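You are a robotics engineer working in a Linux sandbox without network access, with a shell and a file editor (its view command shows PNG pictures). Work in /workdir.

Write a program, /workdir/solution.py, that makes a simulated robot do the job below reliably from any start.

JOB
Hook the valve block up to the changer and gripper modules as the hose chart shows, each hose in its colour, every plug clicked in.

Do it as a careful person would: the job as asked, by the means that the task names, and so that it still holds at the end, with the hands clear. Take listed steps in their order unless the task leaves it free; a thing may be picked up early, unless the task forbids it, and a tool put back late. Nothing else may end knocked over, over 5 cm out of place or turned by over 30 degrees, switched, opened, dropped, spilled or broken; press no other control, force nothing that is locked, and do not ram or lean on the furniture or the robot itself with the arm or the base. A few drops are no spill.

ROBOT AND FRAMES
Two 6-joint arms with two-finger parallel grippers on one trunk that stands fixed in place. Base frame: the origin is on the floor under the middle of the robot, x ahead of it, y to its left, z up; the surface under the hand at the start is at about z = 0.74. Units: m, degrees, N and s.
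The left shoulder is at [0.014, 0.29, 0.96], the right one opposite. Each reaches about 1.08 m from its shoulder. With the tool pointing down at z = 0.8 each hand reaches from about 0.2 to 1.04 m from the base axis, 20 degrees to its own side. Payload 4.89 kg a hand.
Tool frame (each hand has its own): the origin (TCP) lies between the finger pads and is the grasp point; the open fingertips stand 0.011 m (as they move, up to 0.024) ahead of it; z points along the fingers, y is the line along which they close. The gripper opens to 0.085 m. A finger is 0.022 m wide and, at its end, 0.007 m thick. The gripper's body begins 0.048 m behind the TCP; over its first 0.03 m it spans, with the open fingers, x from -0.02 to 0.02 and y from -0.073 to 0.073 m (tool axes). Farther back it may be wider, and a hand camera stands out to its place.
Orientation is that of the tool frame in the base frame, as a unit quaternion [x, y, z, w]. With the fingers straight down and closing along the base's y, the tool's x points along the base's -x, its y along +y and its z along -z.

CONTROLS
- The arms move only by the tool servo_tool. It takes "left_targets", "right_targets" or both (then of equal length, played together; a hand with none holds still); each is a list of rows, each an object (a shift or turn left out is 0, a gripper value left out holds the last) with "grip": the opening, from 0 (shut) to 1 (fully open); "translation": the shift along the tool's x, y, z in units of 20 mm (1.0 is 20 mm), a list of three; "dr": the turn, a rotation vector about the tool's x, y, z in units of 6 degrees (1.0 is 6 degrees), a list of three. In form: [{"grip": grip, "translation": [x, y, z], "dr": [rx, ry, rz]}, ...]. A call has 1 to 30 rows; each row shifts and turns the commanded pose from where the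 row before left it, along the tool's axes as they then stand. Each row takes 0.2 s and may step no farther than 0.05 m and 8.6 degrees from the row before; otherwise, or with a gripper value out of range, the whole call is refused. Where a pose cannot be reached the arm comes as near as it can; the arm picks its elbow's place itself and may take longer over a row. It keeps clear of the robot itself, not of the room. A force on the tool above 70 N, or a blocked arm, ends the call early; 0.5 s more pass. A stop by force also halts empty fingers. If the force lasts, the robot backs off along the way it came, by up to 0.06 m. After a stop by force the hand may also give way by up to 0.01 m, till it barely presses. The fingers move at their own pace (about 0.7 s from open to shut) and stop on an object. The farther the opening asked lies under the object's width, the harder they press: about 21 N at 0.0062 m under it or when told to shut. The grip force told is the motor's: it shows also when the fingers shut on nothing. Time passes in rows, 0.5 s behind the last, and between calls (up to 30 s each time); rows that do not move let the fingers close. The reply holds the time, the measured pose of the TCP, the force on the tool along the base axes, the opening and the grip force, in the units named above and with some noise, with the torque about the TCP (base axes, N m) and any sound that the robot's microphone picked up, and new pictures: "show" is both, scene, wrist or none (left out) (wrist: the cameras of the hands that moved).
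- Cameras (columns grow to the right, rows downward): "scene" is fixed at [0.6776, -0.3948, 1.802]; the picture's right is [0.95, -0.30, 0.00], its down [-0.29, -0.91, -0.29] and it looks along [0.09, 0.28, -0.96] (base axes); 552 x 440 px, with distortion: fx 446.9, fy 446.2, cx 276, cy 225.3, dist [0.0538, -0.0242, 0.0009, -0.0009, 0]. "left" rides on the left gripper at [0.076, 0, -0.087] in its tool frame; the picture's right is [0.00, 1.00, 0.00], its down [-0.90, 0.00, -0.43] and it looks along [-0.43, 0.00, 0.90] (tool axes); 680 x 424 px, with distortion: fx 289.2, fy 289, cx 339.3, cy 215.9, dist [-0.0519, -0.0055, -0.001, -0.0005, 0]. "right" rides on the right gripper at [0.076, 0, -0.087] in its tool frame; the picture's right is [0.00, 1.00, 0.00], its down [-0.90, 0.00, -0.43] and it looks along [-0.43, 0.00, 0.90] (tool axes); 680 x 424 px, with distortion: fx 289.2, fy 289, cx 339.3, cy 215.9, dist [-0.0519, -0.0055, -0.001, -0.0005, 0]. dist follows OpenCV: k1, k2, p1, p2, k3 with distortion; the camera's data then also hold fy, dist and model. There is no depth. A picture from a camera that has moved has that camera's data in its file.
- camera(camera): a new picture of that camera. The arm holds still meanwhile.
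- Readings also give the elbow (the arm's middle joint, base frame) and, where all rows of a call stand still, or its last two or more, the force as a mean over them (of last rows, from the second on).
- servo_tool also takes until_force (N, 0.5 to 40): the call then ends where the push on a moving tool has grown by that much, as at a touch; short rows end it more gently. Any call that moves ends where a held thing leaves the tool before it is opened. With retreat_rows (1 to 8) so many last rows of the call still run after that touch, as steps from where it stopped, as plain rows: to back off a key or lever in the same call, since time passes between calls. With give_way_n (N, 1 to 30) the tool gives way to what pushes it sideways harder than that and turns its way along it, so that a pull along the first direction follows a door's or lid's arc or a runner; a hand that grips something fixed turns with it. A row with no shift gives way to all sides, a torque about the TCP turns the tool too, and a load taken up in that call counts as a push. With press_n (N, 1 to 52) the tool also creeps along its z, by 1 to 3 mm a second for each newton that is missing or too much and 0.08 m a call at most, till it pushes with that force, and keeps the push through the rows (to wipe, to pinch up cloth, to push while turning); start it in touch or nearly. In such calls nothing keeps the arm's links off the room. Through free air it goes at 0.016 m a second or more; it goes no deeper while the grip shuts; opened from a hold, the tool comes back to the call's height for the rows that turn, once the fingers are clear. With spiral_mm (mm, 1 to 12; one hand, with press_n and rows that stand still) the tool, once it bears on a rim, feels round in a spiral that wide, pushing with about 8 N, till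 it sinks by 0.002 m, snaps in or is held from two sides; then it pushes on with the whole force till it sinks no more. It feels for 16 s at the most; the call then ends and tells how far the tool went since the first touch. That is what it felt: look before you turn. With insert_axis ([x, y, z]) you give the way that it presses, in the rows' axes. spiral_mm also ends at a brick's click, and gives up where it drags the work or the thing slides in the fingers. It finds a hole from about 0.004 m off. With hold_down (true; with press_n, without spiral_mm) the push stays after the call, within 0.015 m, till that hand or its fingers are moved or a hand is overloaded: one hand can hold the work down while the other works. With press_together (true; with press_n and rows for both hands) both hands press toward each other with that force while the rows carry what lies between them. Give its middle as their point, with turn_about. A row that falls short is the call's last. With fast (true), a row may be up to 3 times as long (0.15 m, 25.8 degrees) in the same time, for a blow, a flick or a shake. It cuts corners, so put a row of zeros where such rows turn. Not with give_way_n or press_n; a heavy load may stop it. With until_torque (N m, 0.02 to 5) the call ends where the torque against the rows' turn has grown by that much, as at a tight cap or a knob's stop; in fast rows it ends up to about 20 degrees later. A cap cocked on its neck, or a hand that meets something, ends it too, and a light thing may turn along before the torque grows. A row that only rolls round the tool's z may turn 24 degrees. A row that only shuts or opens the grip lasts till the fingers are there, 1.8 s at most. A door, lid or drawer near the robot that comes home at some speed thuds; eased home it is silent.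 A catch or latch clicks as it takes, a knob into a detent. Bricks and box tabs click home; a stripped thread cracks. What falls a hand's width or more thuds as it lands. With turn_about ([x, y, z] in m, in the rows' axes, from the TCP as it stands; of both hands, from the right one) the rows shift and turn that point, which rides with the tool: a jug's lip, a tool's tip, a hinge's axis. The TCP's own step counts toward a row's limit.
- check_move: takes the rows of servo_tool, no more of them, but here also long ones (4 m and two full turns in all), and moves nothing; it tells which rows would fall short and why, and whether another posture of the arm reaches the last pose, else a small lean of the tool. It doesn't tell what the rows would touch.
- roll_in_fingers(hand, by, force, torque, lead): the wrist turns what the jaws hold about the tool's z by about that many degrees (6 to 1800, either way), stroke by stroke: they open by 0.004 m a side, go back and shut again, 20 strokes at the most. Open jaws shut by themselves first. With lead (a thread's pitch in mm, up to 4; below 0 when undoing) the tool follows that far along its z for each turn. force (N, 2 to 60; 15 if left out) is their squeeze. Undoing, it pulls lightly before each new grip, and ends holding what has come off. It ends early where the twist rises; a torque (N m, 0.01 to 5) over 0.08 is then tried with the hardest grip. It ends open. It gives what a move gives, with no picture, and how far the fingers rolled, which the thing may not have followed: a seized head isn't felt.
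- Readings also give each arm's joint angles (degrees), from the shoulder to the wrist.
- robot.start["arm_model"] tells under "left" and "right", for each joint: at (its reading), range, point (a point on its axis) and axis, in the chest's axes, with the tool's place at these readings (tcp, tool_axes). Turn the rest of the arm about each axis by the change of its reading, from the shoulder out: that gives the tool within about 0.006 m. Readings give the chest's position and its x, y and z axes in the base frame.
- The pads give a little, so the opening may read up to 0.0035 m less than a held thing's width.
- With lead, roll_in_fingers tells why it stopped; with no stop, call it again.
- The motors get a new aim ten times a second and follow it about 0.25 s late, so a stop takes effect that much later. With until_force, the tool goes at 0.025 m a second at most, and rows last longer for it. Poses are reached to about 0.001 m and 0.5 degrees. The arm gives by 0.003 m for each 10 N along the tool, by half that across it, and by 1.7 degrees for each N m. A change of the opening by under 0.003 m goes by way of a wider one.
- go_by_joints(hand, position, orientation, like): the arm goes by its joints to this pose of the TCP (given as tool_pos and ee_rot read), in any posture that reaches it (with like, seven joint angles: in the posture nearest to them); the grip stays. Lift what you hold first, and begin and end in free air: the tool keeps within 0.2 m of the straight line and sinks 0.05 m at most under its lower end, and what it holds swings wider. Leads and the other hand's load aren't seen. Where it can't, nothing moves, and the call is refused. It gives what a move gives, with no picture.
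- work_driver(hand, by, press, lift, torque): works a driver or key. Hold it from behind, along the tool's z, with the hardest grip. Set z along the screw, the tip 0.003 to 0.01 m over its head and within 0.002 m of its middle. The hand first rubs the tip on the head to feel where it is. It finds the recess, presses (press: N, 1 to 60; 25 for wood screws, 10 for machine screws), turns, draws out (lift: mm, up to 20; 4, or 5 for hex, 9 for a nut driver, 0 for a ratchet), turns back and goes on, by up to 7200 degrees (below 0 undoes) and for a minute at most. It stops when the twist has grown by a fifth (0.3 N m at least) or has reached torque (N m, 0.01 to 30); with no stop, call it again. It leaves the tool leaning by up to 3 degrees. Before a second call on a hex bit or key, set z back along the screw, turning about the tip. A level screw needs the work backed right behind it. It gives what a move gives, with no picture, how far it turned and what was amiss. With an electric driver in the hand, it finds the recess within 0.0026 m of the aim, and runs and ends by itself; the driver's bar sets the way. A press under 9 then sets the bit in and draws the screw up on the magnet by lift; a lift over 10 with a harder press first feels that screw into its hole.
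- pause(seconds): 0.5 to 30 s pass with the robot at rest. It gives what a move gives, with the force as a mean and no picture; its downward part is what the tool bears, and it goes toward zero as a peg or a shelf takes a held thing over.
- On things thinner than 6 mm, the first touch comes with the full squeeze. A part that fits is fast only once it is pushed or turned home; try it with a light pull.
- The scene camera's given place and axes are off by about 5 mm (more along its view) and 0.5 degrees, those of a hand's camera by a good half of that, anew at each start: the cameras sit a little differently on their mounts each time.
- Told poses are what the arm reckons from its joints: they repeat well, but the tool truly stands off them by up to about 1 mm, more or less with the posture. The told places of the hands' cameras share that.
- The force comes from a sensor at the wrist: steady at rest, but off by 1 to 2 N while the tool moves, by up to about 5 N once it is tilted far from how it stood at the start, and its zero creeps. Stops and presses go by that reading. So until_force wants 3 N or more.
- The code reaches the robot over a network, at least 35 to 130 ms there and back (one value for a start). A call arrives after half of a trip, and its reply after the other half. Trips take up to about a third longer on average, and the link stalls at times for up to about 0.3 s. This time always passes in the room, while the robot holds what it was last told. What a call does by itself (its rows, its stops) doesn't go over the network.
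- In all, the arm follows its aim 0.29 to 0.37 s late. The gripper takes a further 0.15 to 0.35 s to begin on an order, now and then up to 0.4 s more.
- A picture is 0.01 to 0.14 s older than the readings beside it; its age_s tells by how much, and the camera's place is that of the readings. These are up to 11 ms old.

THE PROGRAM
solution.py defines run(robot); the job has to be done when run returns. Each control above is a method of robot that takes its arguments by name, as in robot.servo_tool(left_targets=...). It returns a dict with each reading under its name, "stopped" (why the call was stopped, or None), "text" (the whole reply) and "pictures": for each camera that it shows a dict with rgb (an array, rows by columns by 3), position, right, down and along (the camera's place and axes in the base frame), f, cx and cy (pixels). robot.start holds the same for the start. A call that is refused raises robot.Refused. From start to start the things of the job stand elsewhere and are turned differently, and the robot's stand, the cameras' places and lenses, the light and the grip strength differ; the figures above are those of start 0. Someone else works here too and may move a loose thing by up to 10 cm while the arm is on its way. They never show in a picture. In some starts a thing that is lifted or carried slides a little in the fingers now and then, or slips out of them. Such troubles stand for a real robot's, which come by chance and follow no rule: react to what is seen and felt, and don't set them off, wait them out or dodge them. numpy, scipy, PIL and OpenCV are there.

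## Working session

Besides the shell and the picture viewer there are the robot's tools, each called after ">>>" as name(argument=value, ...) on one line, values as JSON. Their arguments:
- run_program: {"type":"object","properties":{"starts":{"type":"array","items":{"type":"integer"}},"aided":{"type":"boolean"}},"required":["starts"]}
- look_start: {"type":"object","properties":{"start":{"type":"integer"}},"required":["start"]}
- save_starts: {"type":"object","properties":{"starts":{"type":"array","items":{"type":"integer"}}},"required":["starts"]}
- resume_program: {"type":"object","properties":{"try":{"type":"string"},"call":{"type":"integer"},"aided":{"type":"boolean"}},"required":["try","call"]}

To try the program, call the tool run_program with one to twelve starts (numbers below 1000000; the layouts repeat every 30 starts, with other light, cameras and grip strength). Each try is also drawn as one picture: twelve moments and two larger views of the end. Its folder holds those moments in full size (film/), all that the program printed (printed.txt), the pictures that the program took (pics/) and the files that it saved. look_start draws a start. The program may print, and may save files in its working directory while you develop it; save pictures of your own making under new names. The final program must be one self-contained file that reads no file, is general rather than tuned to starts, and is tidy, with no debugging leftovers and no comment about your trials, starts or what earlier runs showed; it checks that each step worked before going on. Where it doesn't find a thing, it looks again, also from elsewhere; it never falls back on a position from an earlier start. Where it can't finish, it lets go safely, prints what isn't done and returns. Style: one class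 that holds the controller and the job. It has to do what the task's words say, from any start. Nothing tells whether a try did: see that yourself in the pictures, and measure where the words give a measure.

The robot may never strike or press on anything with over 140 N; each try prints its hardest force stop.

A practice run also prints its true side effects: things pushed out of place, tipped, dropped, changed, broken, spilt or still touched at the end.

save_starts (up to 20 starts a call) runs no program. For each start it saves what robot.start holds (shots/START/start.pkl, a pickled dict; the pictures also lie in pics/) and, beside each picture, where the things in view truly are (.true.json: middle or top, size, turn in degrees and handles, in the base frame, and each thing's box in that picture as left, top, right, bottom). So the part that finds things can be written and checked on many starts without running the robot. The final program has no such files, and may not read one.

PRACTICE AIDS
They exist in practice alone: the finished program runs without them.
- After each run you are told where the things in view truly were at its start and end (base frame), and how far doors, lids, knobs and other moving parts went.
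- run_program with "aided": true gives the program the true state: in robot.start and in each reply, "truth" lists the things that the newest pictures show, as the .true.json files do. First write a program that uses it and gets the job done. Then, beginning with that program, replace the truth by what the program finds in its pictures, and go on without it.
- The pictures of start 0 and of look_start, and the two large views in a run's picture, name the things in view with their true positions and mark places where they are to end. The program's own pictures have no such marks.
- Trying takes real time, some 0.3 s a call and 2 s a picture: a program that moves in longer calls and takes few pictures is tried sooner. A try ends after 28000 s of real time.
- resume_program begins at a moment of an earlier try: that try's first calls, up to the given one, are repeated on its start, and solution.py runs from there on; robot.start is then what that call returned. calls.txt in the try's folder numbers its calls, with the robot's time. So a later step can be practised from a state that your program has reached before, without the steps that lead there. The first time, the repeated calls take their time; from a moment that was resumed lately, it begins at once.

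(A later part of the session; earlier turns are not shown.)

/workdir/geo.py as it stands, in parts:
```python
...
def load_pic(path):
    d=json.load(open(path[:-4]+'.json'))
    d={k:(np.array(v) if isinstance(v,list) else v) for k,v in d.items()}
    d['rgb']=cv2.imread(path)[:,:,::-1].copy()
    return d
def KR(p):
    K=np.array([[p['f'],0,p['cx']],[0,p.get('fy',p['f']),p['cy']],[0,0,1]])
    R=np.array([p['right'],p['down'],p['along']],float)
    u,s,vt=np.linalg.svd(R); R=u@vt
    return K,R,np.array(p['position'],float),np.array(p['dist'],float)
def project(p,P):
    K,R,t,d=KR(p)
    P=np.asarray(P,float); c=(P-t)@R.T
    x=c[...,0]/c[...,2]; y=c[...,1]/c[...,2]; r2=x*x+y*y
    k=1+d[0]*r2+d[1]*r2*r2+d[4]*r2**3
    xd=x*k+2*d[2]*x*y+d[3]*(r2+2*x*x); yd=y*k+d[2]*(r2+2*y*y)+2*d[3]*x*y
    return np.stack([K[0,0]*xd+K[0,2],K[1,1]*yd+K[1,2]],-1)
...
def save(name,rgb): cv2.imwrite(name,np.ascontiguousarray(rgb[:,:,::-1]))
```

```bash
cd /workdir; cut -c1-170 runs/004_start0/printed.txt | grep -v -E "^(left_|right_|chest)" | sed 's/left joints allow a turn about the tool.s z of//' | head -52; cat > sheet.py <<'EOF'
import sys,cv2,numpy as np,glob
# sheet.py out cols scale files...
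out,cols,sc=sys.argv[1],int(sys.argv[2]),float(sys.argv[3])
ims=[]
for f in sys.argv[4:]:
    im=cv2.imread(f); 
    if 'scene' not in f and im.shape[:2]==(424,680): im=im[::-1,::-1]
    c=np.zeros((440,680,3),np.uint8); c[:im.shape[0],:im.shape[1]]=im[:440,:680]
    c=cv2.resize(c,None,fx=sc,fy=sc,interpolation=cv2.INTER_AREA if sc<1 else cv2.INTER_CUBIC)
    cv2.putText(c,f.split('/')[-1][:-4],(5,20),0,0.6,(0,255,0),2); ims.append(c)
while len(ims)%cols: ims.append(np.zeros_like(ims[0]))
cv2.imwrite(out,np.vstack([np.hstack(ims[i:i+cols]) for i in range(0,len(ims),cols)]))
EOF
python3 sheet.py tmp/a.png 3 0.8 $(ls runs/004_start0/pics/*.png | tail -n +4)
```

```text
[0.002      0.         0.02092275]
right go [ 0.7 -0.3  1. ] err [ 0.3 -0.4  0.8] 0.15 F [0.9, 0.8, 1.8] open 0.0851 0.0 stop None clk 2.9 dt 1.4 [-15.0, 19.0, 0.0, 96.0, 113.1, 52.6, -93.1]
right go [ 0.8246 -0.1594  0.8775] err [-0.9  0.6 -0.6] 0.15 F [0.5, 1.0, 2.1] open 0.0851 0.0 stop None clk 5.0 dt 1.0 [-1.3, 44.6, 0.0, 77.6, 130.5, 53.4, -76.0]
left go [ 0.7997 -0.0354  0.8273] err [-0.  -1.3  0.4] 0.07 F [-1.2, -0.2, -0.3] open 0.0304 0.0 stop None clk 7.7 dt 1.3 [24.8, 54.4, 0.0, 63.7, 136.8, 97.0, 19.7]
pic left 1.8 
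left go [ 0.7997 -0.0354  0.7673] err [ 0.7  0.6 -0. ] 0.13 F [-0.6, -1.0, 0.6] open 0.0304 0.1 stop None clk 9.4 dt 0.8 [24.6, 58.9, 0.0, 64.8, 142.6, 96.9, 19.5]
pic left 1.0 
left go [ 0.7997 -0.0354  0.7673] err [-0.7 -0.1  0.4] 0.2 F [-0.1, -0.7, 1.0] open 0.014 20.6 stop None clk 11.1 dt 1.2 [24.7, 58.8, 0.0, 65.0, 142.7, 96.9, 19.6]
clock: 11.1
: [190.0, -150.0]
pic left 1.1 
left go [ 0.7997 -0.0354  0.8003] err [ 0.1 -0.1 -0.7] 0.14 F [-0.2, -0.3, -0.6] open 0.014 20.8 stop None clk 12.6 dt 1.9 [24.7, 56.3, 0.0, 64.6, 139.8, 96.9, 19.6]
pic left 1.1 
pic right 1.2 
left go [0.8687 0.001  0.8003] err [ 0.1 -0.5  0.5] 0.38 F [-1.2, -0.6, -0.7] open 0.014 21.2 stop None clk 14.2 dt 2.8 [20.8, 62.4, 0.0, 51.8, 132.6, 97.1, 19.7]
pic left 1.2 
pic right 0.9 
[{'name': 'blue hose', 'centre': [0.733, -0.01, 0.753], 'corners': [[0.644, 0.009, 0.742], [0.812, -0.089, 0.747], [0.858, 0.001, 0.781], [0.65, 0.04, 0.746]], 'top_z': 0
left go [0.8757 0.001  0.8003] err [-0.  -0.8  0.3] 0.36 F [-0.8, -2.1, -0.6] open 0.014 20.4 stop None clk 15.3 dt 1.5 [20.7, 63.1, 0.0, 50.6, 132.8, 97.0, 19.3]
[": [190.0, -150.0]"] [0.0, -0.09, -0.02]
left go [0.8767 0.001  0.8003] err [-0.5 -0.7  0.7] 0.32 F [-2.0, -4.7, 0.1] open 0.014 20.3 stop None clk 16.2 dt 1.1 [20.6, 63.3, 0.0, 49.8, 131.7, 96.7, 19.4]
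[": [190.0, -150.0]"] [-0.05, -0.05, -0.08]
left go [0.8777 0.001  0.8003] err [-0.6 -0.6  0.4] 0.46 F [-4.6, -4.5, 1.3] open 0.014 20.4 stop None clk 17.1 dt 1.0 [20.6, 63.4, 0.0, 50.0, 132.5, 96.9, 19.1]
[": [190.0, -150.0]"] [-0.14, -0.06, -0.12]
left go [0.8787 0.001  0.8003] err [-0.4 -0.7  0.5] 0.49 F [-5.5, -5.8, 1.6] open 0.014 20.6 stop None clk 18.0 dt 1.0 [20.5, 63.7, 0.0, 49.1, 131.3, 96.6, 19.2]
[": [190.0, -150.0]"] [0.01, 0.08, -0.08]
left go [0.8797 0.001  0.8003] err [-0.6 -1.   0.3] 0.26 F [-6.9, -7.7, 2.5] open 0.014 21.2 stop None clk 18.9 dt 1.7 [20.6, 63.7, 0.0, 49.3, 131.9, 96.9, 19.7]
[": [190.0, -150.0]"] [-0.02, -0.02, -0.12]
left go [0.8807 0.001  0.8003] err [-1.  -0.6  0.4] 0.23 F [-8.6, -10.4, 2.8] open 0.014 20.8 stop None clk 19.8 dt 1.0 [20.5, 63.8, 0.0, 49.1, 131.9, 96.7, 19.5]
[": [190.0, -150.0]"] [-0.05, 0.0, -0.18]
left go [0.8817 0.001  0.8003] err [-0.6 -0.8  0.4] 0.17 F [-12.4, -8.8, 3.3] open 0.014 20.3 stop None clk 20.7 dt 1.3 [20.6, 64.1, 0.0, 48.4, 131.2, 97.1, 19.3]
[": [190.0, -150.0]"] [-0.13, 0.0, -0.19]
left go [0.8827 0.001  0.8003] err [ 0.5 -0.9  0.3] 0.28 F [-10.4, -10.5, 4.5] open 0.014 21.2 stop None clk 21.6 dt 1.2 [20.5, 64.3, 0.0, 48.0, 131.3, 97.0, 19.2]
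[": [190.0, -150.0]"] [-0.15, -0.03, -0.21]
left go [0.8837 0.001  0.8003] err [-0.2 -0.7  0.3] 0.19 F [-10.9, -13.5, 4.1] open 0.014 20.8 stop None clk 22.5 dt 0.8 [20.4, 64.3, 0.0, 48.0, 131.3, 96.7, 19.2]
[": [190.0, -150.0]", 'heard: snap'] [-0.25, -0.06, -0.3]
left go [0.8847 0.001  0.8003] err [ 0.4 -0.5  0.5] 0.47 F [-11.2, -14.5, 4.7] open 0.014 20.5 stop None clk 23.4 dt 1.2 [20.3, 64.7, 0.0, 47.1, 130.3, 96.4, 19.3]
[": [190.0, -150.0]"] [-0.35, -0.02, -0.34]
left go [0.8857 0.001  0.8003] err [-0.8 -0.5  0.3] 0.23 F [-12.4, -15.4, 5.6] open 0.014 20.6 stop None clk 24.3 dt 1.6 [20.3, 64.5, 0.0, 47.6, 131.1, 96.5, 19.3]
[": [190.0, -150.0]"] [-0.29, 0.05, -0.29]
left go [0.8867 0.001  0.8003] err [-1.8 -0.7  0.2] 0.26 F [-16.3, -15.7, 6.2] open 0.014 21.1 stop None clk 25.2 dt 0.9 [20.5, 64.7, 0.0, 47.2, 130.7, 97.0, 19.3]
[": [190.0, -150.0]"] [-0.33, 0.09, -0.28]
left go [0.8877 0.001  0.8003] err [-1.2 -0.5  0.6] 0.6 F [-20.8, -17.4, 8.1] open 0.0144 21.0 stop None clk 26.1 dt 0.9 [20.3, 65.0, 0.0, 46.4, 129.7, 96.4, 19.2]
[": [190.0, -150.0]"] [-0.26, 0.25, -0.25]
left go [0.8887 0.001  0.8003] err [-2.4 -0.6  0.4] 0.08 F [-26.0, -16.1, 10.2] open 0.0144 20.3 stop None clk 27.0 dt 1.0 [20.3, 64.9, 0.0, 46.7, 130.3, 96.7, 19.2]
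[": [190.0, -150.0]"] [-0.3, 0.42, -0.24]
pic left 1.1 
pic right 0.9 
pic scene 0.7 ['stopped', 'text', 'taken', 'truth', 'pictures']
clock: 27.0
: [190.0, -150.0]
```

View /workdir/tmp/a.png

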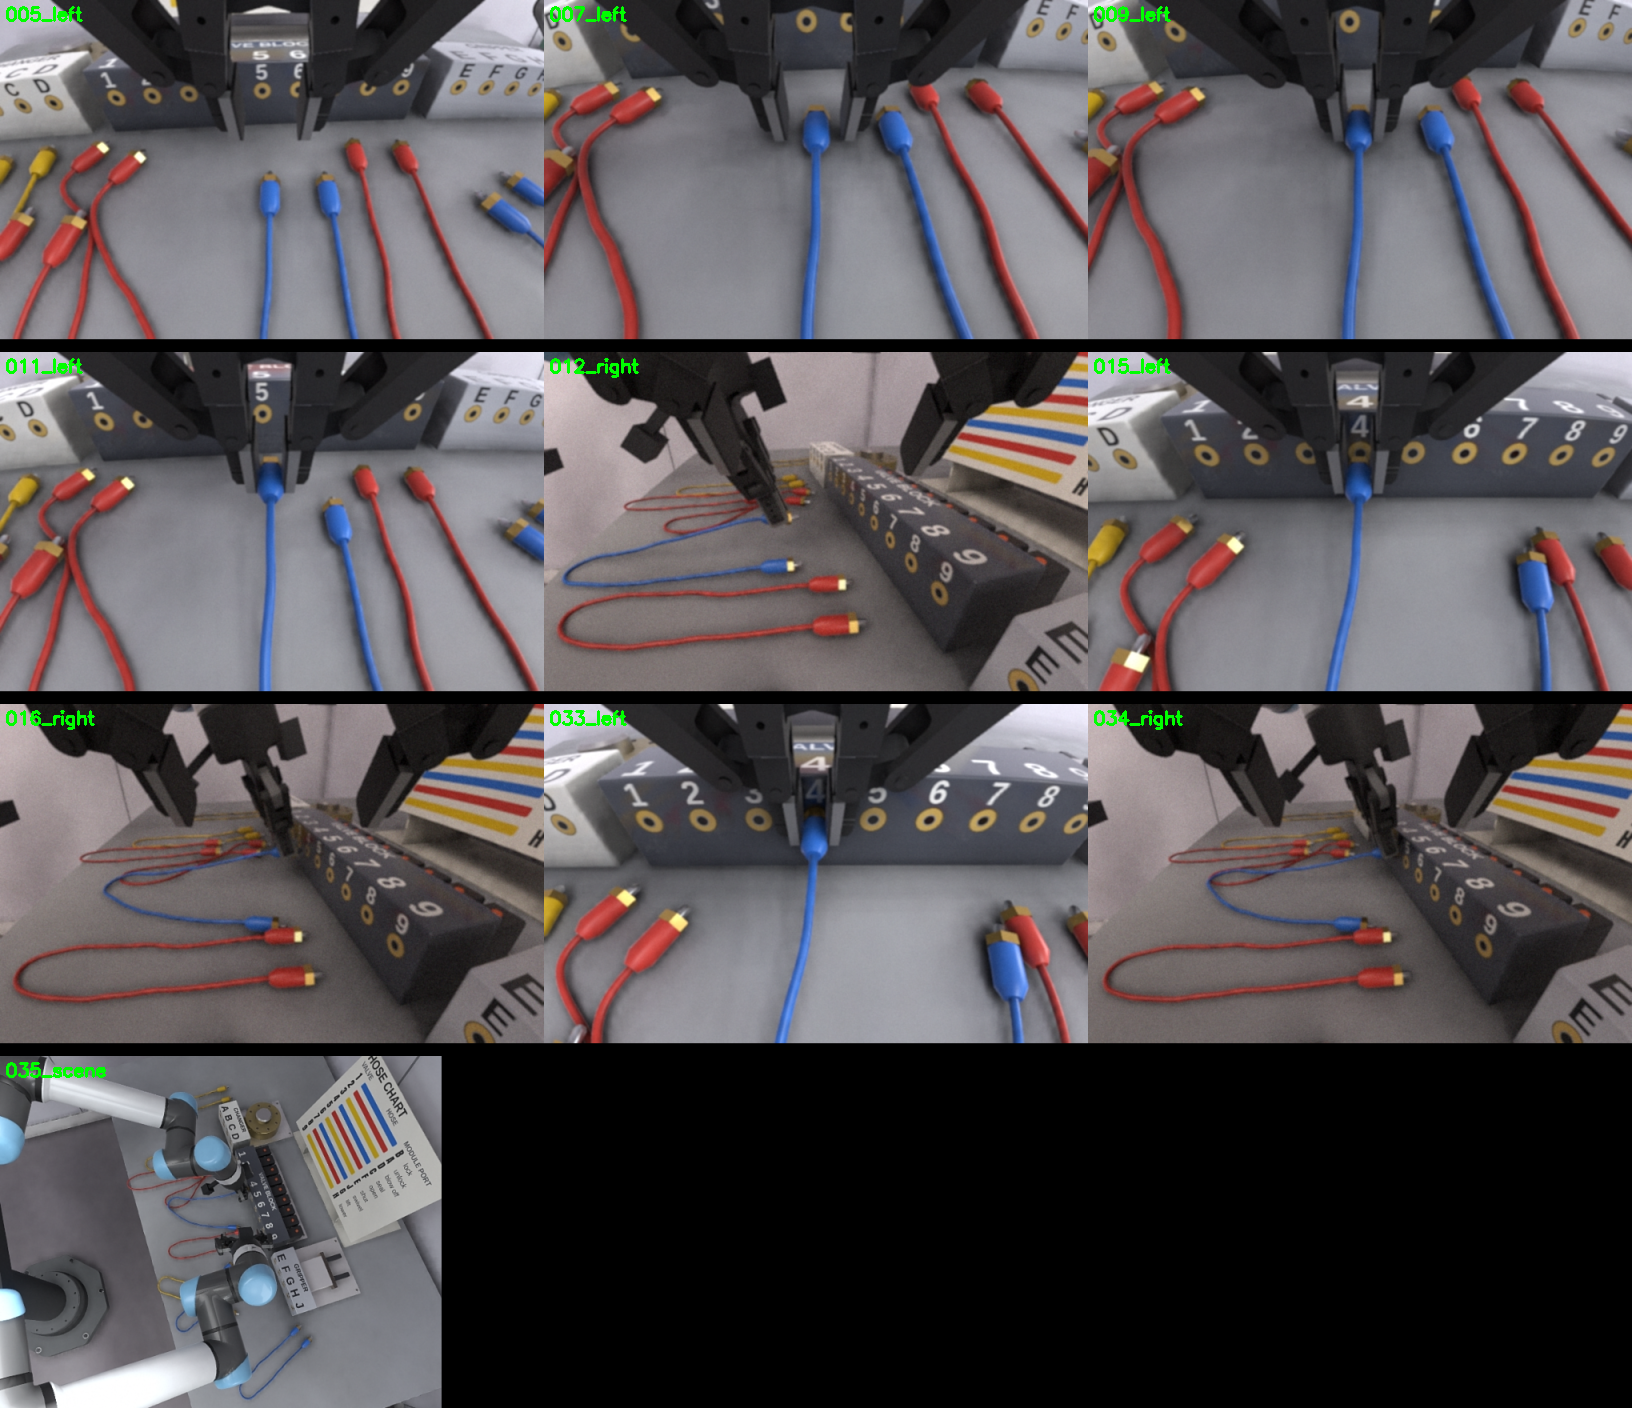

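```bash
cd /workdir; cat > base.py <<'EOF'
import numpy as np, cv2, time
from scipy.spatial.transform import Rotation as Rot
def frame(tilt=0.,yaw=0.):
    return Rot.from_euler('z',yaw,degrees=True)*Rot.from_euler('y',-tilt,degrees=True)*Rot.from_quat([0,1,0,0])
def look_at(eye,at):
    eye=np.array(eye); al=np.array(at)-eye; al/=np.linalg.norm(al)
    rt=np.cross([0,0,1],al); rt/=np.linalg.norm(rt); dn=np.cross(al,rt)
    Rc=np.c_[rt,dn,al]; Rt=np.array([[0,1,0],[-0.9024,0,-0.4307],[-0.4307,0,0.9024]]).T
    R=Rot.from_matrix(Rc@Rt.T)
    return eye-R.apply([0.076,0,-0.087]),R
G=np.array([0.002,0,0.021])
def tcp_for(c,R,yaw,back=0.003):
    d=np.array([np.cos(np.radians(yaw)),np.sin(np.radians(yaw)),0])
    return np.array(c)-back*d+R.apply(-G)
class B:
    def __init__(s,robot):
        s.r=robot; s.last=robot.start
        s.cmd={h:s.pose(h) for h in('left','right')}
    def pose(s,h): return np.array(s.last[h+'_tool_pos']),Rot.from_quat(s.last[h+'_ee_rot'])
    def rows(s,p0,R0,p1,R1,step=0.04,grip=None,n=None):
        rv=(R0.inv()*R1).as_rotvec()
        n=n or max(1,int(np.ceil(max(np.linalg.norm(p1-p0)/step,np.degrees(np.linalg.norm(rv))/8))))
        out=[]
        for i in range(n):
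            Ri=R0*Rot.from_rotvec(rv*i/n)
            r={'translation':list(Ri.inv().apply((p1-p0)/n)/0.02),'dr':list(np.degrees(rv)/n/6)}
            if grip is not None: r['grip']=grip
            out.append(r)
        return out
    def go(s,h,p,R,step=0.04,grip=None,still=0,**kw):
        p0,R0=s.cmd[h]; p=np.array(p,float)
        rows=s.rows(p0,R0,p,R,step,grip)+[{}]*still
        t=time.time()
        for i in range(0,len(rows),30):
            s.last=s.r.servo_tool(**{h+'_targets':rows[i:i+30]},**kw)
        q,Q=s.pose(h)
        s.cmd[h]=(q,Q) if s.last['stopped'] else (p,R)
        ex=[l for l in s.last['text'].split('\n') if not l.startswith(('left_','right_','chest','clock','left joints','right joints'))]
        print(h[0],np.round(p,4),'err',np.round((q-p)*1000,1),round(np.degrees((Q.inv()*R).magnitude()),2),'F',s.last[h+'_force'],'op',s.last[h+'_opening'],s.last[h+'_finger_force'],s.last['stopped'] or '','t',s.last['clock'],ex or '')
        return s.last
    def pic(s,c):
        r=s.r.camera(camera=c); s.truth=r.get('truth')
        return r['pictures'][c]
    def plugs(s):
        return [(t['name'],t['centre'],t['yaw']+90,t.get('tilt')) for t in s.truth if 'plug' in t['name']]
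EOF
cat base.py > solution.py; cat >> solution.py <<'EOF'
def run(robot):
    b=B(robot)
    T=20
    def pick(h,c,yaw):
        R=frame(T,yaw); p=tcp_for(c,R,yaw)
        b.go(h,p+[0,0,0.06],R,grip=0.3)
        b.go(h,p,R,step=0.015)
        b.go(h,p,R,grip=0)
        b.go(h,p+[0,0,0.05],R,step=0.02)
    def insert(h,y,**kw):
        R=frame(T,0); p=tcp_for([0.908-0.021,y,0.780],R,0)
        b.go(h,p-[0.03,0,-0.02],R,step=0.03)
        b.go(h,p-[0.008,0,0],R,step=0.01)
        b.go(h,p-[0.008,0,0],R,still=2)
        r=b.go(h,p+[0.012,0,0],R,step=0.002,until_force=20); print([k for k in r if not k.startswith(('left','right'))])
        q,Q=b.cmd[h]
        b.go(h,q,Q,still=2)
        b.go(h,q-[0.004,0,0],Q,step=0.002,still=2)
        b.go(h,q-[0.002,0,0],Q,step=0.002,still=2)
        b.go(h,q-[0.002,0,0],Q,grip=0.25)
        b.go(h,q+[-0.01,0,0.05],Q)
    p,R=look_at([0.72,-0.35,0.93],[0.80,0.05,0.76]); 
    b.go('right',[0.7,-0.3,1.0],R)
    b.go('right',p,R)
    b.go('right',p,R,still=2)
    pick('left',[0.808,-0.036,0.747],-4)
    insert('left',0.000)
    b.go('left',[0.8,-0.05,0.9],frame(0)); b.pic('left'); b.pic('right'); print(b.plugs())
    b.pic('left')
    c=[p for p in b.plugs() if p[0]=='blue plug' and p[1][2]<0.76 and abs(p[1][1]+0.09)<0.05][0]
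    pick('left',c[1],c[2]); b.pic('left')
    insert('left',0.2045)
    b.go('left',[0.78,0.1,0.95],frame(0)); b.pic('left'); b.pic('right'); 
    # lift a whole hose by one plug
    b.go('left',[0.9,0.39,0.95],frame(T))
    pick('left',[0.953,0.394,0.747],1)
    p,R=look_at([0.60,-0.1,1.05],[0.80,0.35,0.9]); b.go('right',p,R)
    for z,x in ((0.95,0.88),(1.1,0.8),(1.28,0.75)):
        b.go('left',[x,0.38,z],frame(T),step=0.03,still=3); b.pic('right')
    b.pic('scene')
    b.go('left',[0.70,0.45,1.22],frame(T),step=0.02,still=3); b.pic('right')
    b.go('left',[0.75,0.35,1.05],frame(T),step=0.02,still=3); b.pic('right')
    insert('left',0.1695)
    b.go('left',[0.72,0.3,1.0],frame(0)); b.pic('left'); print(b.plugs()); b.pic('right')
EOF
```

```text
(no output)
```

>>> run_program(starts=[0], aided=true)

```text
start 0: the program ran to its end; ended at 94 s after 66 calls; force stops 0; side effects: none; picture: runs/005_start0/film.png
truly, at the start (base frame, m): blue hose middle [0.677, -0.047, 0.743]; blue plug middle [0.808, -0.036, 0.747], turned -94.0 degrees; blue plug middle [0.804, -0.079, 0.747], turned -94.0 degrees; red hose middle [0.651, 0.137, 0.743]; red plug middle [0.782, 0.148, 0.747], turned -95.0 degrees; red plug middle [0.778, 0.104, 0.747], turned -95.0 degrees; yellow hose middle [0.823, 0.37, 0.743]; yellow plug middle [0.953, 0.394, 0.747], turned -89.0 degrees; yellow plug middle [0.953, 0.349, 0.747], turned -89.0 degrees; blue hose middle [0.791, -0.513, 0.743]; blue plug middle [0.901, -0.439, 0.747], turned -66.0 degrees; blue plug middle [0.919, -0.479, 0.747], turned -66.0 degrees; red hose middle [0.741, 0.073, 0.743]; red plug middle [0.862, 0.125, 0.747], turned -112.0 degrees; red plug middle [0.845, 0.084, 0.747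], turned -112.0 degrees; yellow hose middle [0.726, 0.187, 0.743]
truly, at the end (base frame, m): blue hose middle [0.79, 0.1, 0.76]; blue plug middle [0.894, 0.0, 0.78], turned -90.0 degrees; blue plug middle [0.894, 0.205, 0.78], turned -90.0 degrees; red hose middle [0.652, 0.138, 0.743]; red plug middle [0.782, 0.148, 0.747], turned -95.0 degrees; red plug middle [0.779, 0.105, 0.747], turned -99.0 degrees; yellow hose middle [0.724, 0.25, 0.76]; yellow plug middle [0.893, 0.17, 0.779], turned -90.0 degrees; yellow plug middle [0.709, 0.433, 0.748], turned 172.0 degrees; blue hose middle [0.791, -0.513, 0.743]; blue plug middle [0.901, -0.439, 0.747], turned -66.0 degrees; blue plug middle [0.919, -0.479, 0.747], turned -66.0 degrees; red hose middle [0.741, 0.074, 0.743]; red plug middle [0.862, 0.125, 0.747], turned -112.0 degrees; red plug middle [0.845, 0.084, 0.747], turned -112.0 degrees; yellow hose middle [0.726, 0.187, 0.743]
rr [-0.7  0.4  1.5] 0.32 F [0.0, -0.3, -0.2] op 0.0209 0.1  t 53.7 
l [0.9447 0.3939 0.8274] err [-0.2 -0.4  1.8] 0.38 F [-0.8, 0.1, -0.2] op 0.0259 0.0  t 55.2 
l [0.9447 0.3939 0.7674] err [-0.1 -0.1  1.9] 0.38 F [0.0, -0.1, -0.3] op 0.0259 0.1  t 56.7 
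l [0.9447 0.3939 0.7674] err [-0.1  0.   1.9] 0.38 F [-0.2, -0.3, 0.2] op 0.014 21.1  t 58.0 
l [0.9447 0.3939 0.8174] err [-1.   0.   1.6] 0.38 F [-0.3, 0.2, -0.2] op 0.014 20.9  t 59.4 
r [0.6469 0.0055 1.0473] err [ 0.1 -0.3  0.8] 0.17 F [0.5, 1.2, 3.5] op 0.0851 0.0  t 61.7 
l [0.88 0.38 0.95] err [-0.7 -0.1  1.6] 0.23 F [-0.8, -0.1, -0.2] op 0.014 21.0  t 64.0 
l [0.8  0.38 1.1 ] err [-1.  -0.4  1.9] 0.23 F [0.0, -0.4, -0.4] op 0.014 20.6  t 66.5 
l [0.75 0.38 1.28] err [-0.9 -0.2  1.8] 0.23 F [-0.2, 0.3, -0.8] op 0.014 20.6  t 69.3 
l [0.7  0.45 1.22] err [-1.2  0.   2. ] 0.23 F [-0.1, 0.0, 0.2] op 0.014 20.9  t 71.9 
l [0.75 0.35 1.05] err [-1.2  0.1  1.7] 0.23 F [-0.5, -0.4, -0.4] op 0.014 20.2  t 75.5 
l [0.8487 0.1695 0.8204] err [-0.6  0.3  2. ] 0.23 F [-0.9, -0.6, 0.2] op 0.014 21.2  t 78.5 
l [0.8707 0.1695 0.8004] err [-0.8  0.8  1.7] 0.23 F [-1.1, -0.2, 0.2] op 0.014 21.1  t 79.8 
l [0.8707 0.1695 0.8004] err [-0.9  0.7  1.7] 0.23 F [-1.0, -0.4, -0.3] op 0.014 20.8  t 81.1 
l [0.8907 0.1695 0.8004] err [-5.1 -0.1  0.9] 1.03 F [-14.9, -0.5, 0.2] op 0.014 21.0  t 84.0 ['heard: snap']
['stopped', 'text', 'clock', 'chest position', 'chest axes', 'heard', 'truth', 'pictures']
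l [0.8907 0.1695 0.8004] err [-4.7 -0.1  0.9] 1.03 F [-14.3, -0.4, 0.3] op 0.014 20.7  t 85.3 
l [0.8867 0.1695 0.8004] err [-1.   0.   1.4] 0.32 F [-1.9, -2.0, -0.6] op 0.014 20.9  t 87.0 
l [0.8887 0.1695 0.8004] err [-3.1 -0.1  1.6] 0.59 F [-8.0, -1.0, -0.8] op 0.014 20.3  t 88.5 
l [0.8887 0.1695 0.8004] err [-3.  -0.1  1.7] 0.6 F [-1.6, -0.6, -0.4] op 0.0216 0.0  t 90.2 
l [0.8807 0.1695 0.8504] err [-1.6  0.5  1.2] 0.33 F [-1.0, -0.2, 0.0] op 0.0216 0.1  t 91.3 
l [0.72 0.3  1.  ] err [-1.4 -0.7  2.2] 0.34 F [-0.3, 0.0, -0.8] op 0.0216 0.0  t 93.4 
[('blue plug', [0.894, 0.0, 0.78], 0.0, 90), ('blue plug', [0.894, 0.205, 0.78], 0.0, 90), ('red plug', [0.782, 0.148, 0.747], -5.0, 90), ('red plug', [0.779, 0.105, 0.747], -9.0, 90), ('yellow plug', [0.893, 0.17, 0.779], 0.0, 94), ('yellow plug', [0.709, 0.433, 0.748], 262.0, 92), ('blue plug', [0.901, -0.439, 0.747], 24.0, 90), ('blue plug', [0.919, -0.479, 0.747], 24.0, 90), ('red plug', [0.862, 0.125, 0.747], -22.0, 90), ('red plug', [0.845, 0.084, 0.747], -22.0, 90)]
```

```bash
cd /workdir; cut -c1-150 runs/005_start0/printed.txt | head -38;  python3 sheet.py tmp/a.png 3 0.8 $(ls runs/005_start0/pics/*.png | tail -n +4)
```

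```text
r [ 0.7 -0.3  1. ] err [-0.4 -0.3  0.5] 0.38 F [0.9, 1.1, 2.2] op 0.0851 0.0  t 2.9 
r [ 0.7425 -0.2376  0.9159] err [-0.3 -0.5  0.9] 0.34 F [1.0, 0.6, 3.7] op 0.0851 0.2  t 4.2 
r [ 0.7425 -0.2376  0.9159] err [-0.4 -0.5  0.6] 0.24 F [0.4, 0.7, 3.3] op 0.0851 0.0  t 5.5 
l [ 0.7997 -0.0354  0.8274] err [-0.3 -0.6 -0. ] 0.14 F [-0.8, -0.7, -0.2] op 0.0252 0.1  t 8.2 
l [ 0.7997 -0.0354  0.7674] err [ 0.4 -0.7  0.5] 0.14 F [-0.6, -0.4, -0.4] op 0.0252 0.1  t 9.7 
l [ 0.7997 -0.0354  0.7674] err [ 0.3 -0.7  0.9] 0.14 F [-0.9, -0.8, 0.6] op 0.014 21.1  t 11.1 
l [ 0.7997 -0.0354  0.8174] err [ 0.7 -0.5  0.5] 0.14 F [-0.2, -0.4, -0.4] op 0.014 20.7  t 12.3 
l [0.8487 0.     0.8204] err [ 0.5 -0.5  0.5] 0.28 F [-1.1, 0.0, -0.1] op 0.014 21.0  t 13.7 
l [0.8707 0.     0.8004] err [ 0.2 -0.5  0.4] 0.28 F [0.0, -0.6, 0.0] op 0.014 20.3  t 15.0 
l [0.8707 0.     0.8004] err [ 0.2 -0.4  0.5] 0.28 F [0.3, -0.6, -0.4] op 0.014 20.8  t 16.3 
l [0.8907 0.     0.8004] err [-4.2 -0.4  1.2] 0.6 F [-14.9, 2.3, 2.4] op 0.014 20.2  t 19.2 ['heard: snap']
['stopped', 'text', 'clock', 'chest position', 'chest axes', 'heard', 'truth', 'pictures']
l [0.8907 0.     0.8004] err [-4.2 -0.4  1.2] 0.6 F [-14.9, 2.2, 2.5] op 0.014 21.1  t 20.5 
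l [0.8867 0.     0.8004] err [-0.4 -0.4  1.1] 0.24 F [-3.6, 1.3, 0.8] op 0.014 20.8  t 22.2 
l [0.8887 0.     0.8004] err [-2.4 -0.4  1.2] 0.25 F [-6.8, 0.8, 1.2] op 0.014 20.8  t 23.7 
l [0.8887 0.     0.8004] err [-2.4 -0.4  1.2] 0.34 F [-0.8, 0.2, -0.1] op 0.0209 0.1  t 25.5 
l [0.8807 0.     0.8504] err [-0.2 -0.3  0.9] 0.28 F [-0.7, -0.1, 0.1] op 0.0212 0.0  t 26.6 
l [ 0.8  -0.05  0.9 ] err [-0.4 -0.4  1. ] 0.32 F [0.0, 0.3, 0.2] op 0.0212 0.1  t 28.0 
[('blue plug', [0.894, 0.0, 0.78], 0.0, 90), ('blue plug', [0.804, -0.08, 0.747], -4.0, 90), ('red plug', [0.782, 0.148, 0.747], -5.0, 90), ('red plug
l [ 0.7957 -0.0794  0.8274] err [ 0.4 -0.1  1.5] 0.07 F [-0.4, -0.4, 0.0] op 0.0259 0.0  t 29.5 
l [ 0.7957 -0.0794  0.7674] err [ 0.3 -0.6  0.7] 0.07 F [-0.2, -0.9, 0.4] op 0.0259 0.1  t 31.0 
l [ 0.7957 -0.0794  0.7674] err [ 0.2 -0.5  1. ] 0.07 F [-0.2, -0.7, 0.4] op 0.014 20.8  t 32.5 
l [ 0.7957 -0.0794  0.8174] err [ 0.3 -0.4  1.5] 0.07 F [-0.8, -0.6, 0.3] op 0.014 21.2  t 33.8 
l [0.8487 0.2045 0.8204] err [ 0.2 -0.5  1.4] 0.18 F [-0.6, -0.5, 0.0] op 0.014 20.3  t 36.6 
l [0.8707 0.2045 0.8004] err [-0.4 -0.7  1.1] 0.19 F [-0.5, -0.1, 0.0] op 0.014 21.4  t 37.9 
l [0.8707 0.2045 0.8004] err [-0.4 -0.6  1.1] 0.19 F [-0.7, -0.3, 0.0] op 0.014 20.8  t 39.2 
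l [0.8907 0.2045 0.8004] err [-4.5 -0.4  1.3] 0.68 F [-14.7, 0.7, 2.8] op 0.014 20.5  t 42.1 ['heard: snap']
['stopped', 'text', 'clock', 'chest position', 'chest axes', 'heard', 'truth', 'pictures']
l [0.8907 0.2045 0.8004] err [-4.5 -0.4  1.3] 0.68 F [-14.4, 0.5, 2.3] op 0.014 20.6  t 43.4 
l [0.8867 0.2045 0.8004] err [-0.7 -0.4  1.3] 0.19 F [-1.4, -0.3, 0.0] op 0.014 20.3  t 45.1 
l [0.8887 0.2045 0.8004] err [-2.6 -0.4  1.4] 0.25 F [-7.8, -0.7, 1.0] op 0.014 20.9  t 46.6 
l [0.8887 0.2045 0.8004] err [-2.6 -0.4  1.4] 0.25 F [-0.7, -0.7, 0.0] op 0.0209 0.0  t 48.5 
l [0.8807 0.2045 0.8504] err [-0.4 -0.3  0.9] 0.12 F [-0.1, 0.3, -0.4] op 0.0209 0.0  t 49.6 
l [0.78 0.1  0.95] err [-0.9 -0.5  1.3] 0.11 F [-0.2, 0.4, 0.1] op 0.0209 0.0  t 51.3 
l [0.9  0.39 0.95] err [-0.7  0.4  1.5] 0.32 F [0.0, -0.3, -0.2] op 0.0209 0.1  t 53.7 
l [0.9447 0.3939 0.8274] err [-0.2 -0.4  1.8] 0.38 F [-0.8, 0.1, -0.2] op 0.0259 0.0  t 55.2 
l [0.9447 0.3939 0.7674] err [-0.1 -0.1  1.9] 0.38 F [0.0, -0.1, -0.3] op 0.0259 0.1  t 56.7 
l [0.9447 0.3939 0.7674] err [-0.1  0.   1.9] 0.38 F [-0.2, -0.3, 0.2] op 0.014 21.1  t 58.0 
```

View /workdir/tmp/a.png

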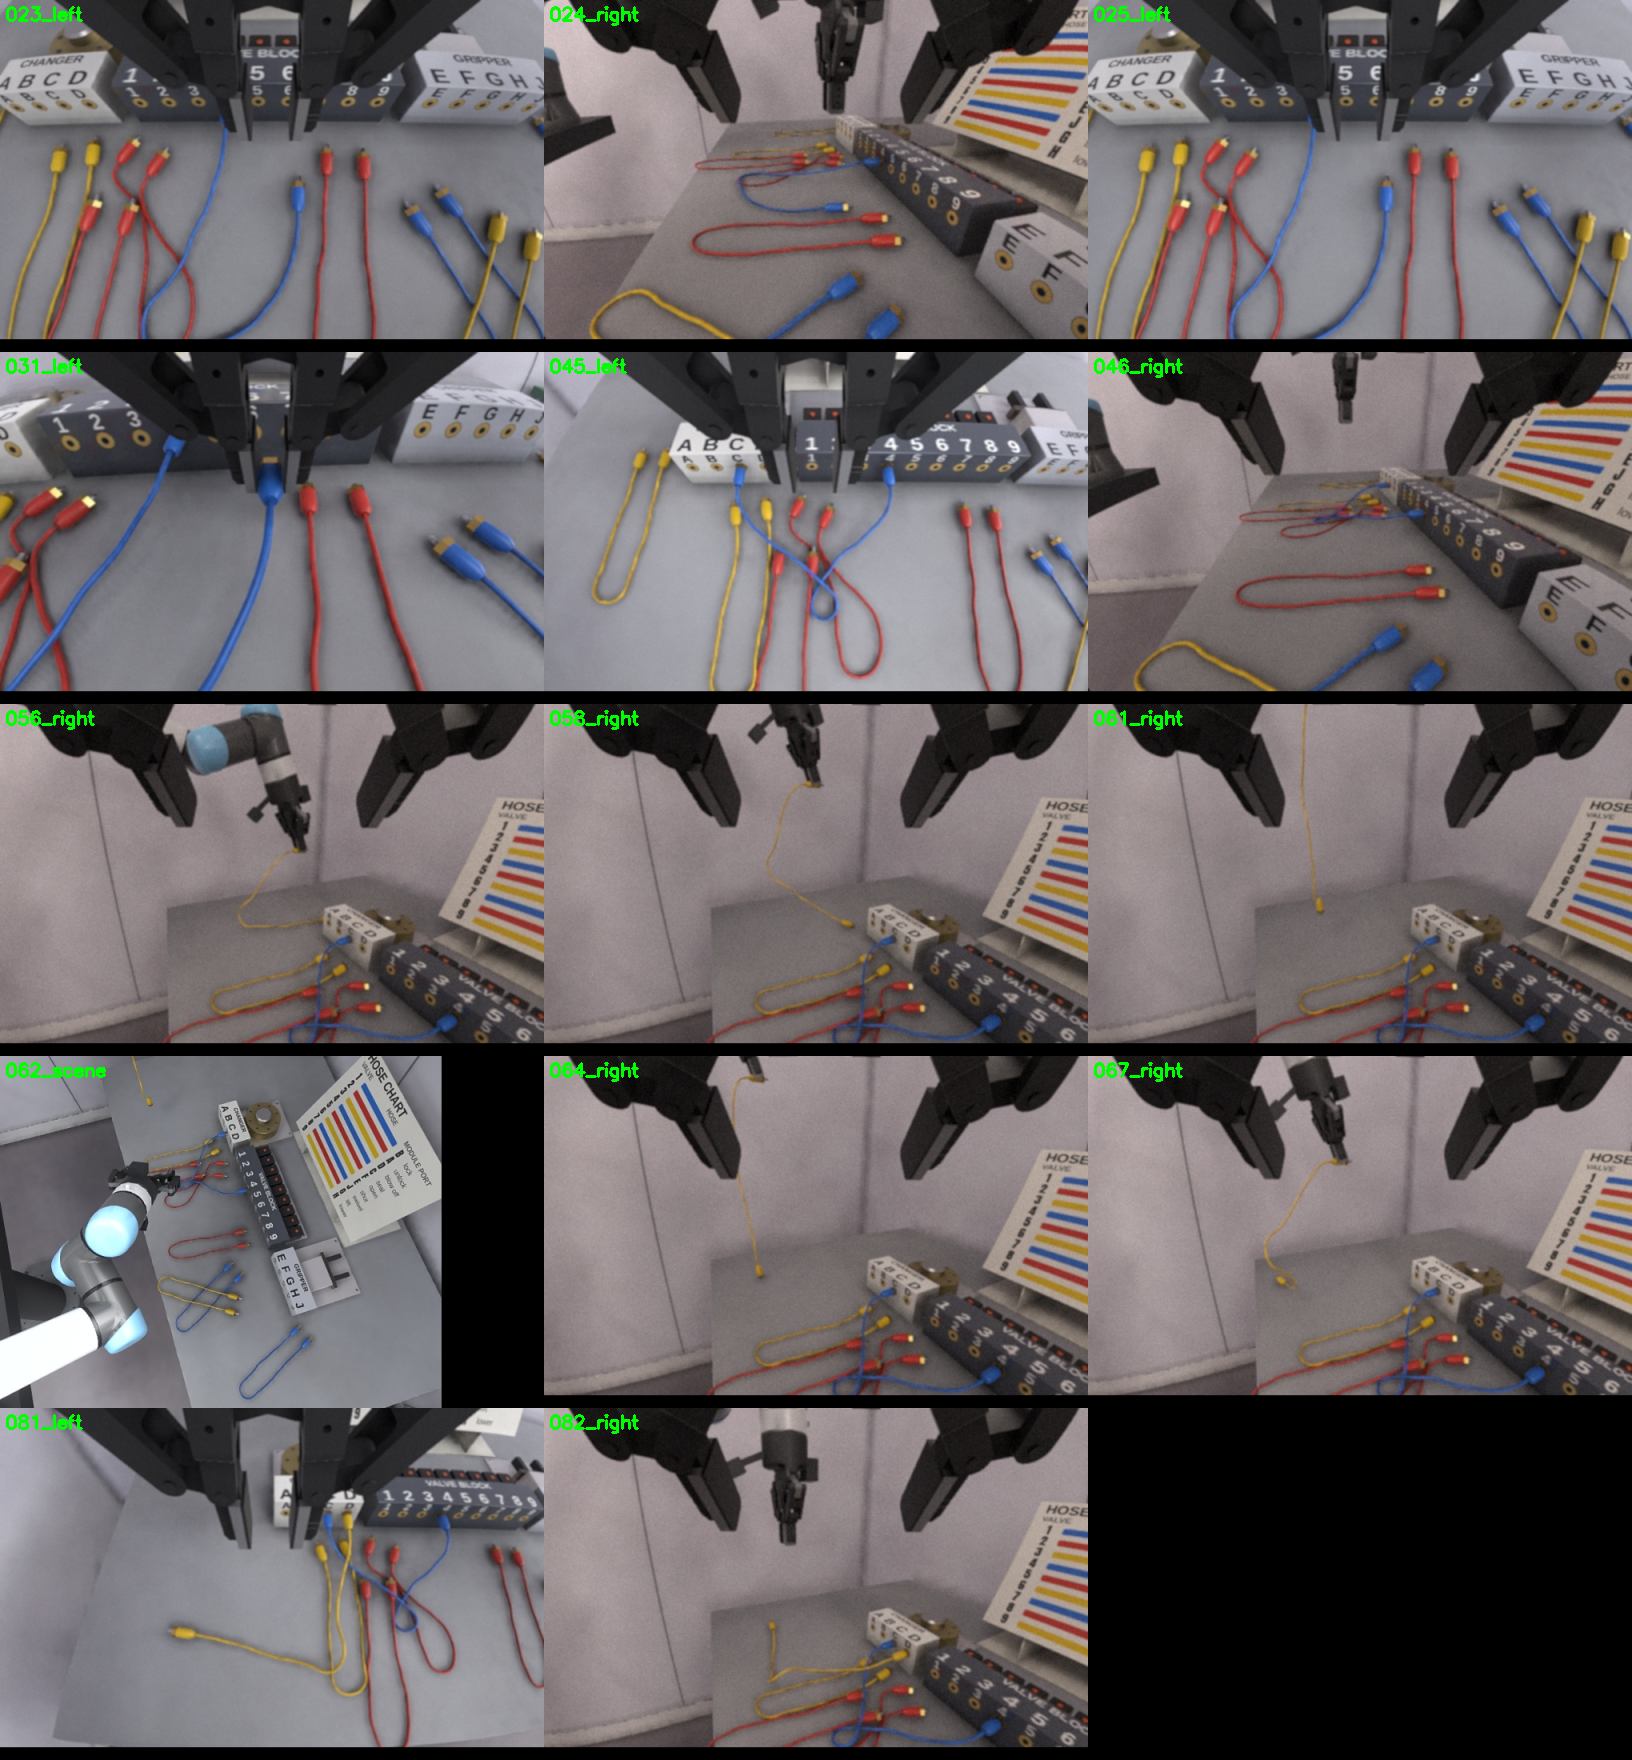

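```bash
cd /workdir; python3 -c "
from geo import *
ims=[]
for i in range(12):
  for h in ['left']:
    p=load_pic(f'shots/{i}/pics/000_{h}.png')
    print(i,p['rgb'].shape,p['f'],p['cx'],p['cy'],p['dist'])
    # ideal camera resample
    K,R,t,d=KR(p)
    u,v=np.meshgrid(np.linspace(-0.62,0.62,780),np.linspace(0.10,0.45,220))
    P=t+np.stack([u,v,np.ones_like(u)],-1)@R
    uv=project(p,P).astype(np.float32)
    im=cv2.remap(p['rgb'],uv[...,0],uv[...,1],cv2.INTER_CUBIC)
    im=(255*(im/255.)**0.6).astype(np.uint8)
    for x in (170,610): cv2.line(im,(x,0),(x,220),(255,0,0),1)
    cv2.line(im,(0,45),(780,45),(255,0,0),1)
    ims.append(im)
save('tmp/a.png',np.vstack([np.hstack(ims[i:i+2]) for i in range(0,12,2)]))
import pickle
for i in range(0,30,3):
    s=pickle.load(open(f'shots/{i}/start.pkl','rb'))
    print(i,s['left_tool_pos'],s['left_ee_rot'],s['right_tool_pos'],s['chest position'],s['arm_model']['left']['point'][0])
"

```

```text
0 (424, 680, 3) 289.2 339.3 215.9 [-0.0519 -0.0055 -0.001  -0.0005  0.    ]
1 (424, 680, 3) 289.2 339.3 215.9 [-0.0519 -0.0055 -0.001  -0.0005  0.    ]
2 (424, 680, 3) 289.2 339.3 215.9 [-0.0519 -0.0055 -0.001  -0.0005  0.    ]
3 (424, 680, 3) 289.2 339.3 215.9 [-0.0519 -0.0055 -0.001  -0.0005  0.    ]
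4 (424, 680, 3) 289.2 339.3 215.9 [-0.0519 -0.0055 -0.001  -0.0005  0.    ]
5 (424, 680, 3) 289.2 339.3 215.9 [-0.0519 -0.0055 -0.001  -0.0005  0.    ]
6 (424, 680, 3) 289.2 339.3 215.9 [-0.0519 -0.0055 -0.001  -0.0005  0.    ]
7 (424, 680, 3) 289.2 339.3 215.9 [-0.0519 -0.0055 -0.001  -0.0005  0.    ]
8 (424, 680, 3) 289.2 339.3 215.9 [-0.0519 -0.0055 -0.001  -0.0005  0.    ]
9 (424, 680, 3) 289.2 339.3 215.9 [-0.0519 -0.0055 -0.001  -0.0005  0.    ]
10 (424, 680, 3) 289.2 339.3 215.9 [-0.0519 -0.0055 -0.001  -0.0005  0.    ]
11 (424, 680, 3) 289.2 339.3 215.9 [-0.0519 -0.0055 -0.001  -0.0005  0.    ]
0 [0.5506, 0.1049, 1.0956] [0.0, 1.0, 0.0, 0.0] [0.6469, -0.3589, 1.069] [-0.0, 0.0001, 0.9601] [0.06, 0.42, 0.0]
3 [0.5154, 0.2198, 1.0806] [0.0, 1.0, 0.0, -0.001] [0.5828, -0.227, 1.0214] [-0.0001, 0.0001, 0.96] [0.06, 0.42, 0.0]
6 [0.6611, 0.2687, 1.0599] [0.0, 1.0, -0.001, 0.0] [0.5264, -0.1919, 1.102] [-0.0002, -0.0001, 0.9599] [0.06, 0.42, 0.0]
9 [0.663, 0.2026, 1.0567] [0.0, 1.0, 0.0, 0.0] [0.4915, -0.2678, 1.1123] [-0.0001, -0.0, 0.96] [0.06, 0.42, 0.0]
12 [0.5515, 0.0979, 1.042] [-0.001, 1.0, 0.0, -0.001] [0.5687, -0.3665, 1.0747] [-0.0, -0.0, 0.96] [0.06, 0.42, 0.0]
15 [0.5395, 0.1524, 1.0865] [0.0, 1.0, 0.0, 0.0] [0.6778, -0.4, 1.0327] [-0.0001, -0.0001, 0.9601] [0.06, 0.42, 0.0]
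18 [0.5234, 0.2008, 1.0891] [-0.001, 1.0, 0.0, 0.0] [0.573, -0.3106, 1.0679] [0.0001, 0.0001, 0.9601] [0.06, 0.42, 0.0]
21 [0.6708, 0.2679, 1.0085] [0.0, 1.0, 0.0, 0.0] [0.6776, -0.2714, 1.0342] [0.0001, 0.0001, 0.9601] [0.06, 0.42, 0.0]
24 [0.6605, 0.2724, 1.0552] [0.0, 1.0, 0.0, 0.001] [0.5126, -0.2276, 1.1087] [0.0001, -0.0001, 0.9599] [0.06, 0.42, 0.0]
27 [0.6774, 0.2465, 1.0234] [-0.001, 1.0, 0.0, 0.0] [0.6446, -0.3051, 1.033] [0.0001, -0.0001, 0.9602] [0.06, 0.42, 0.0]
```

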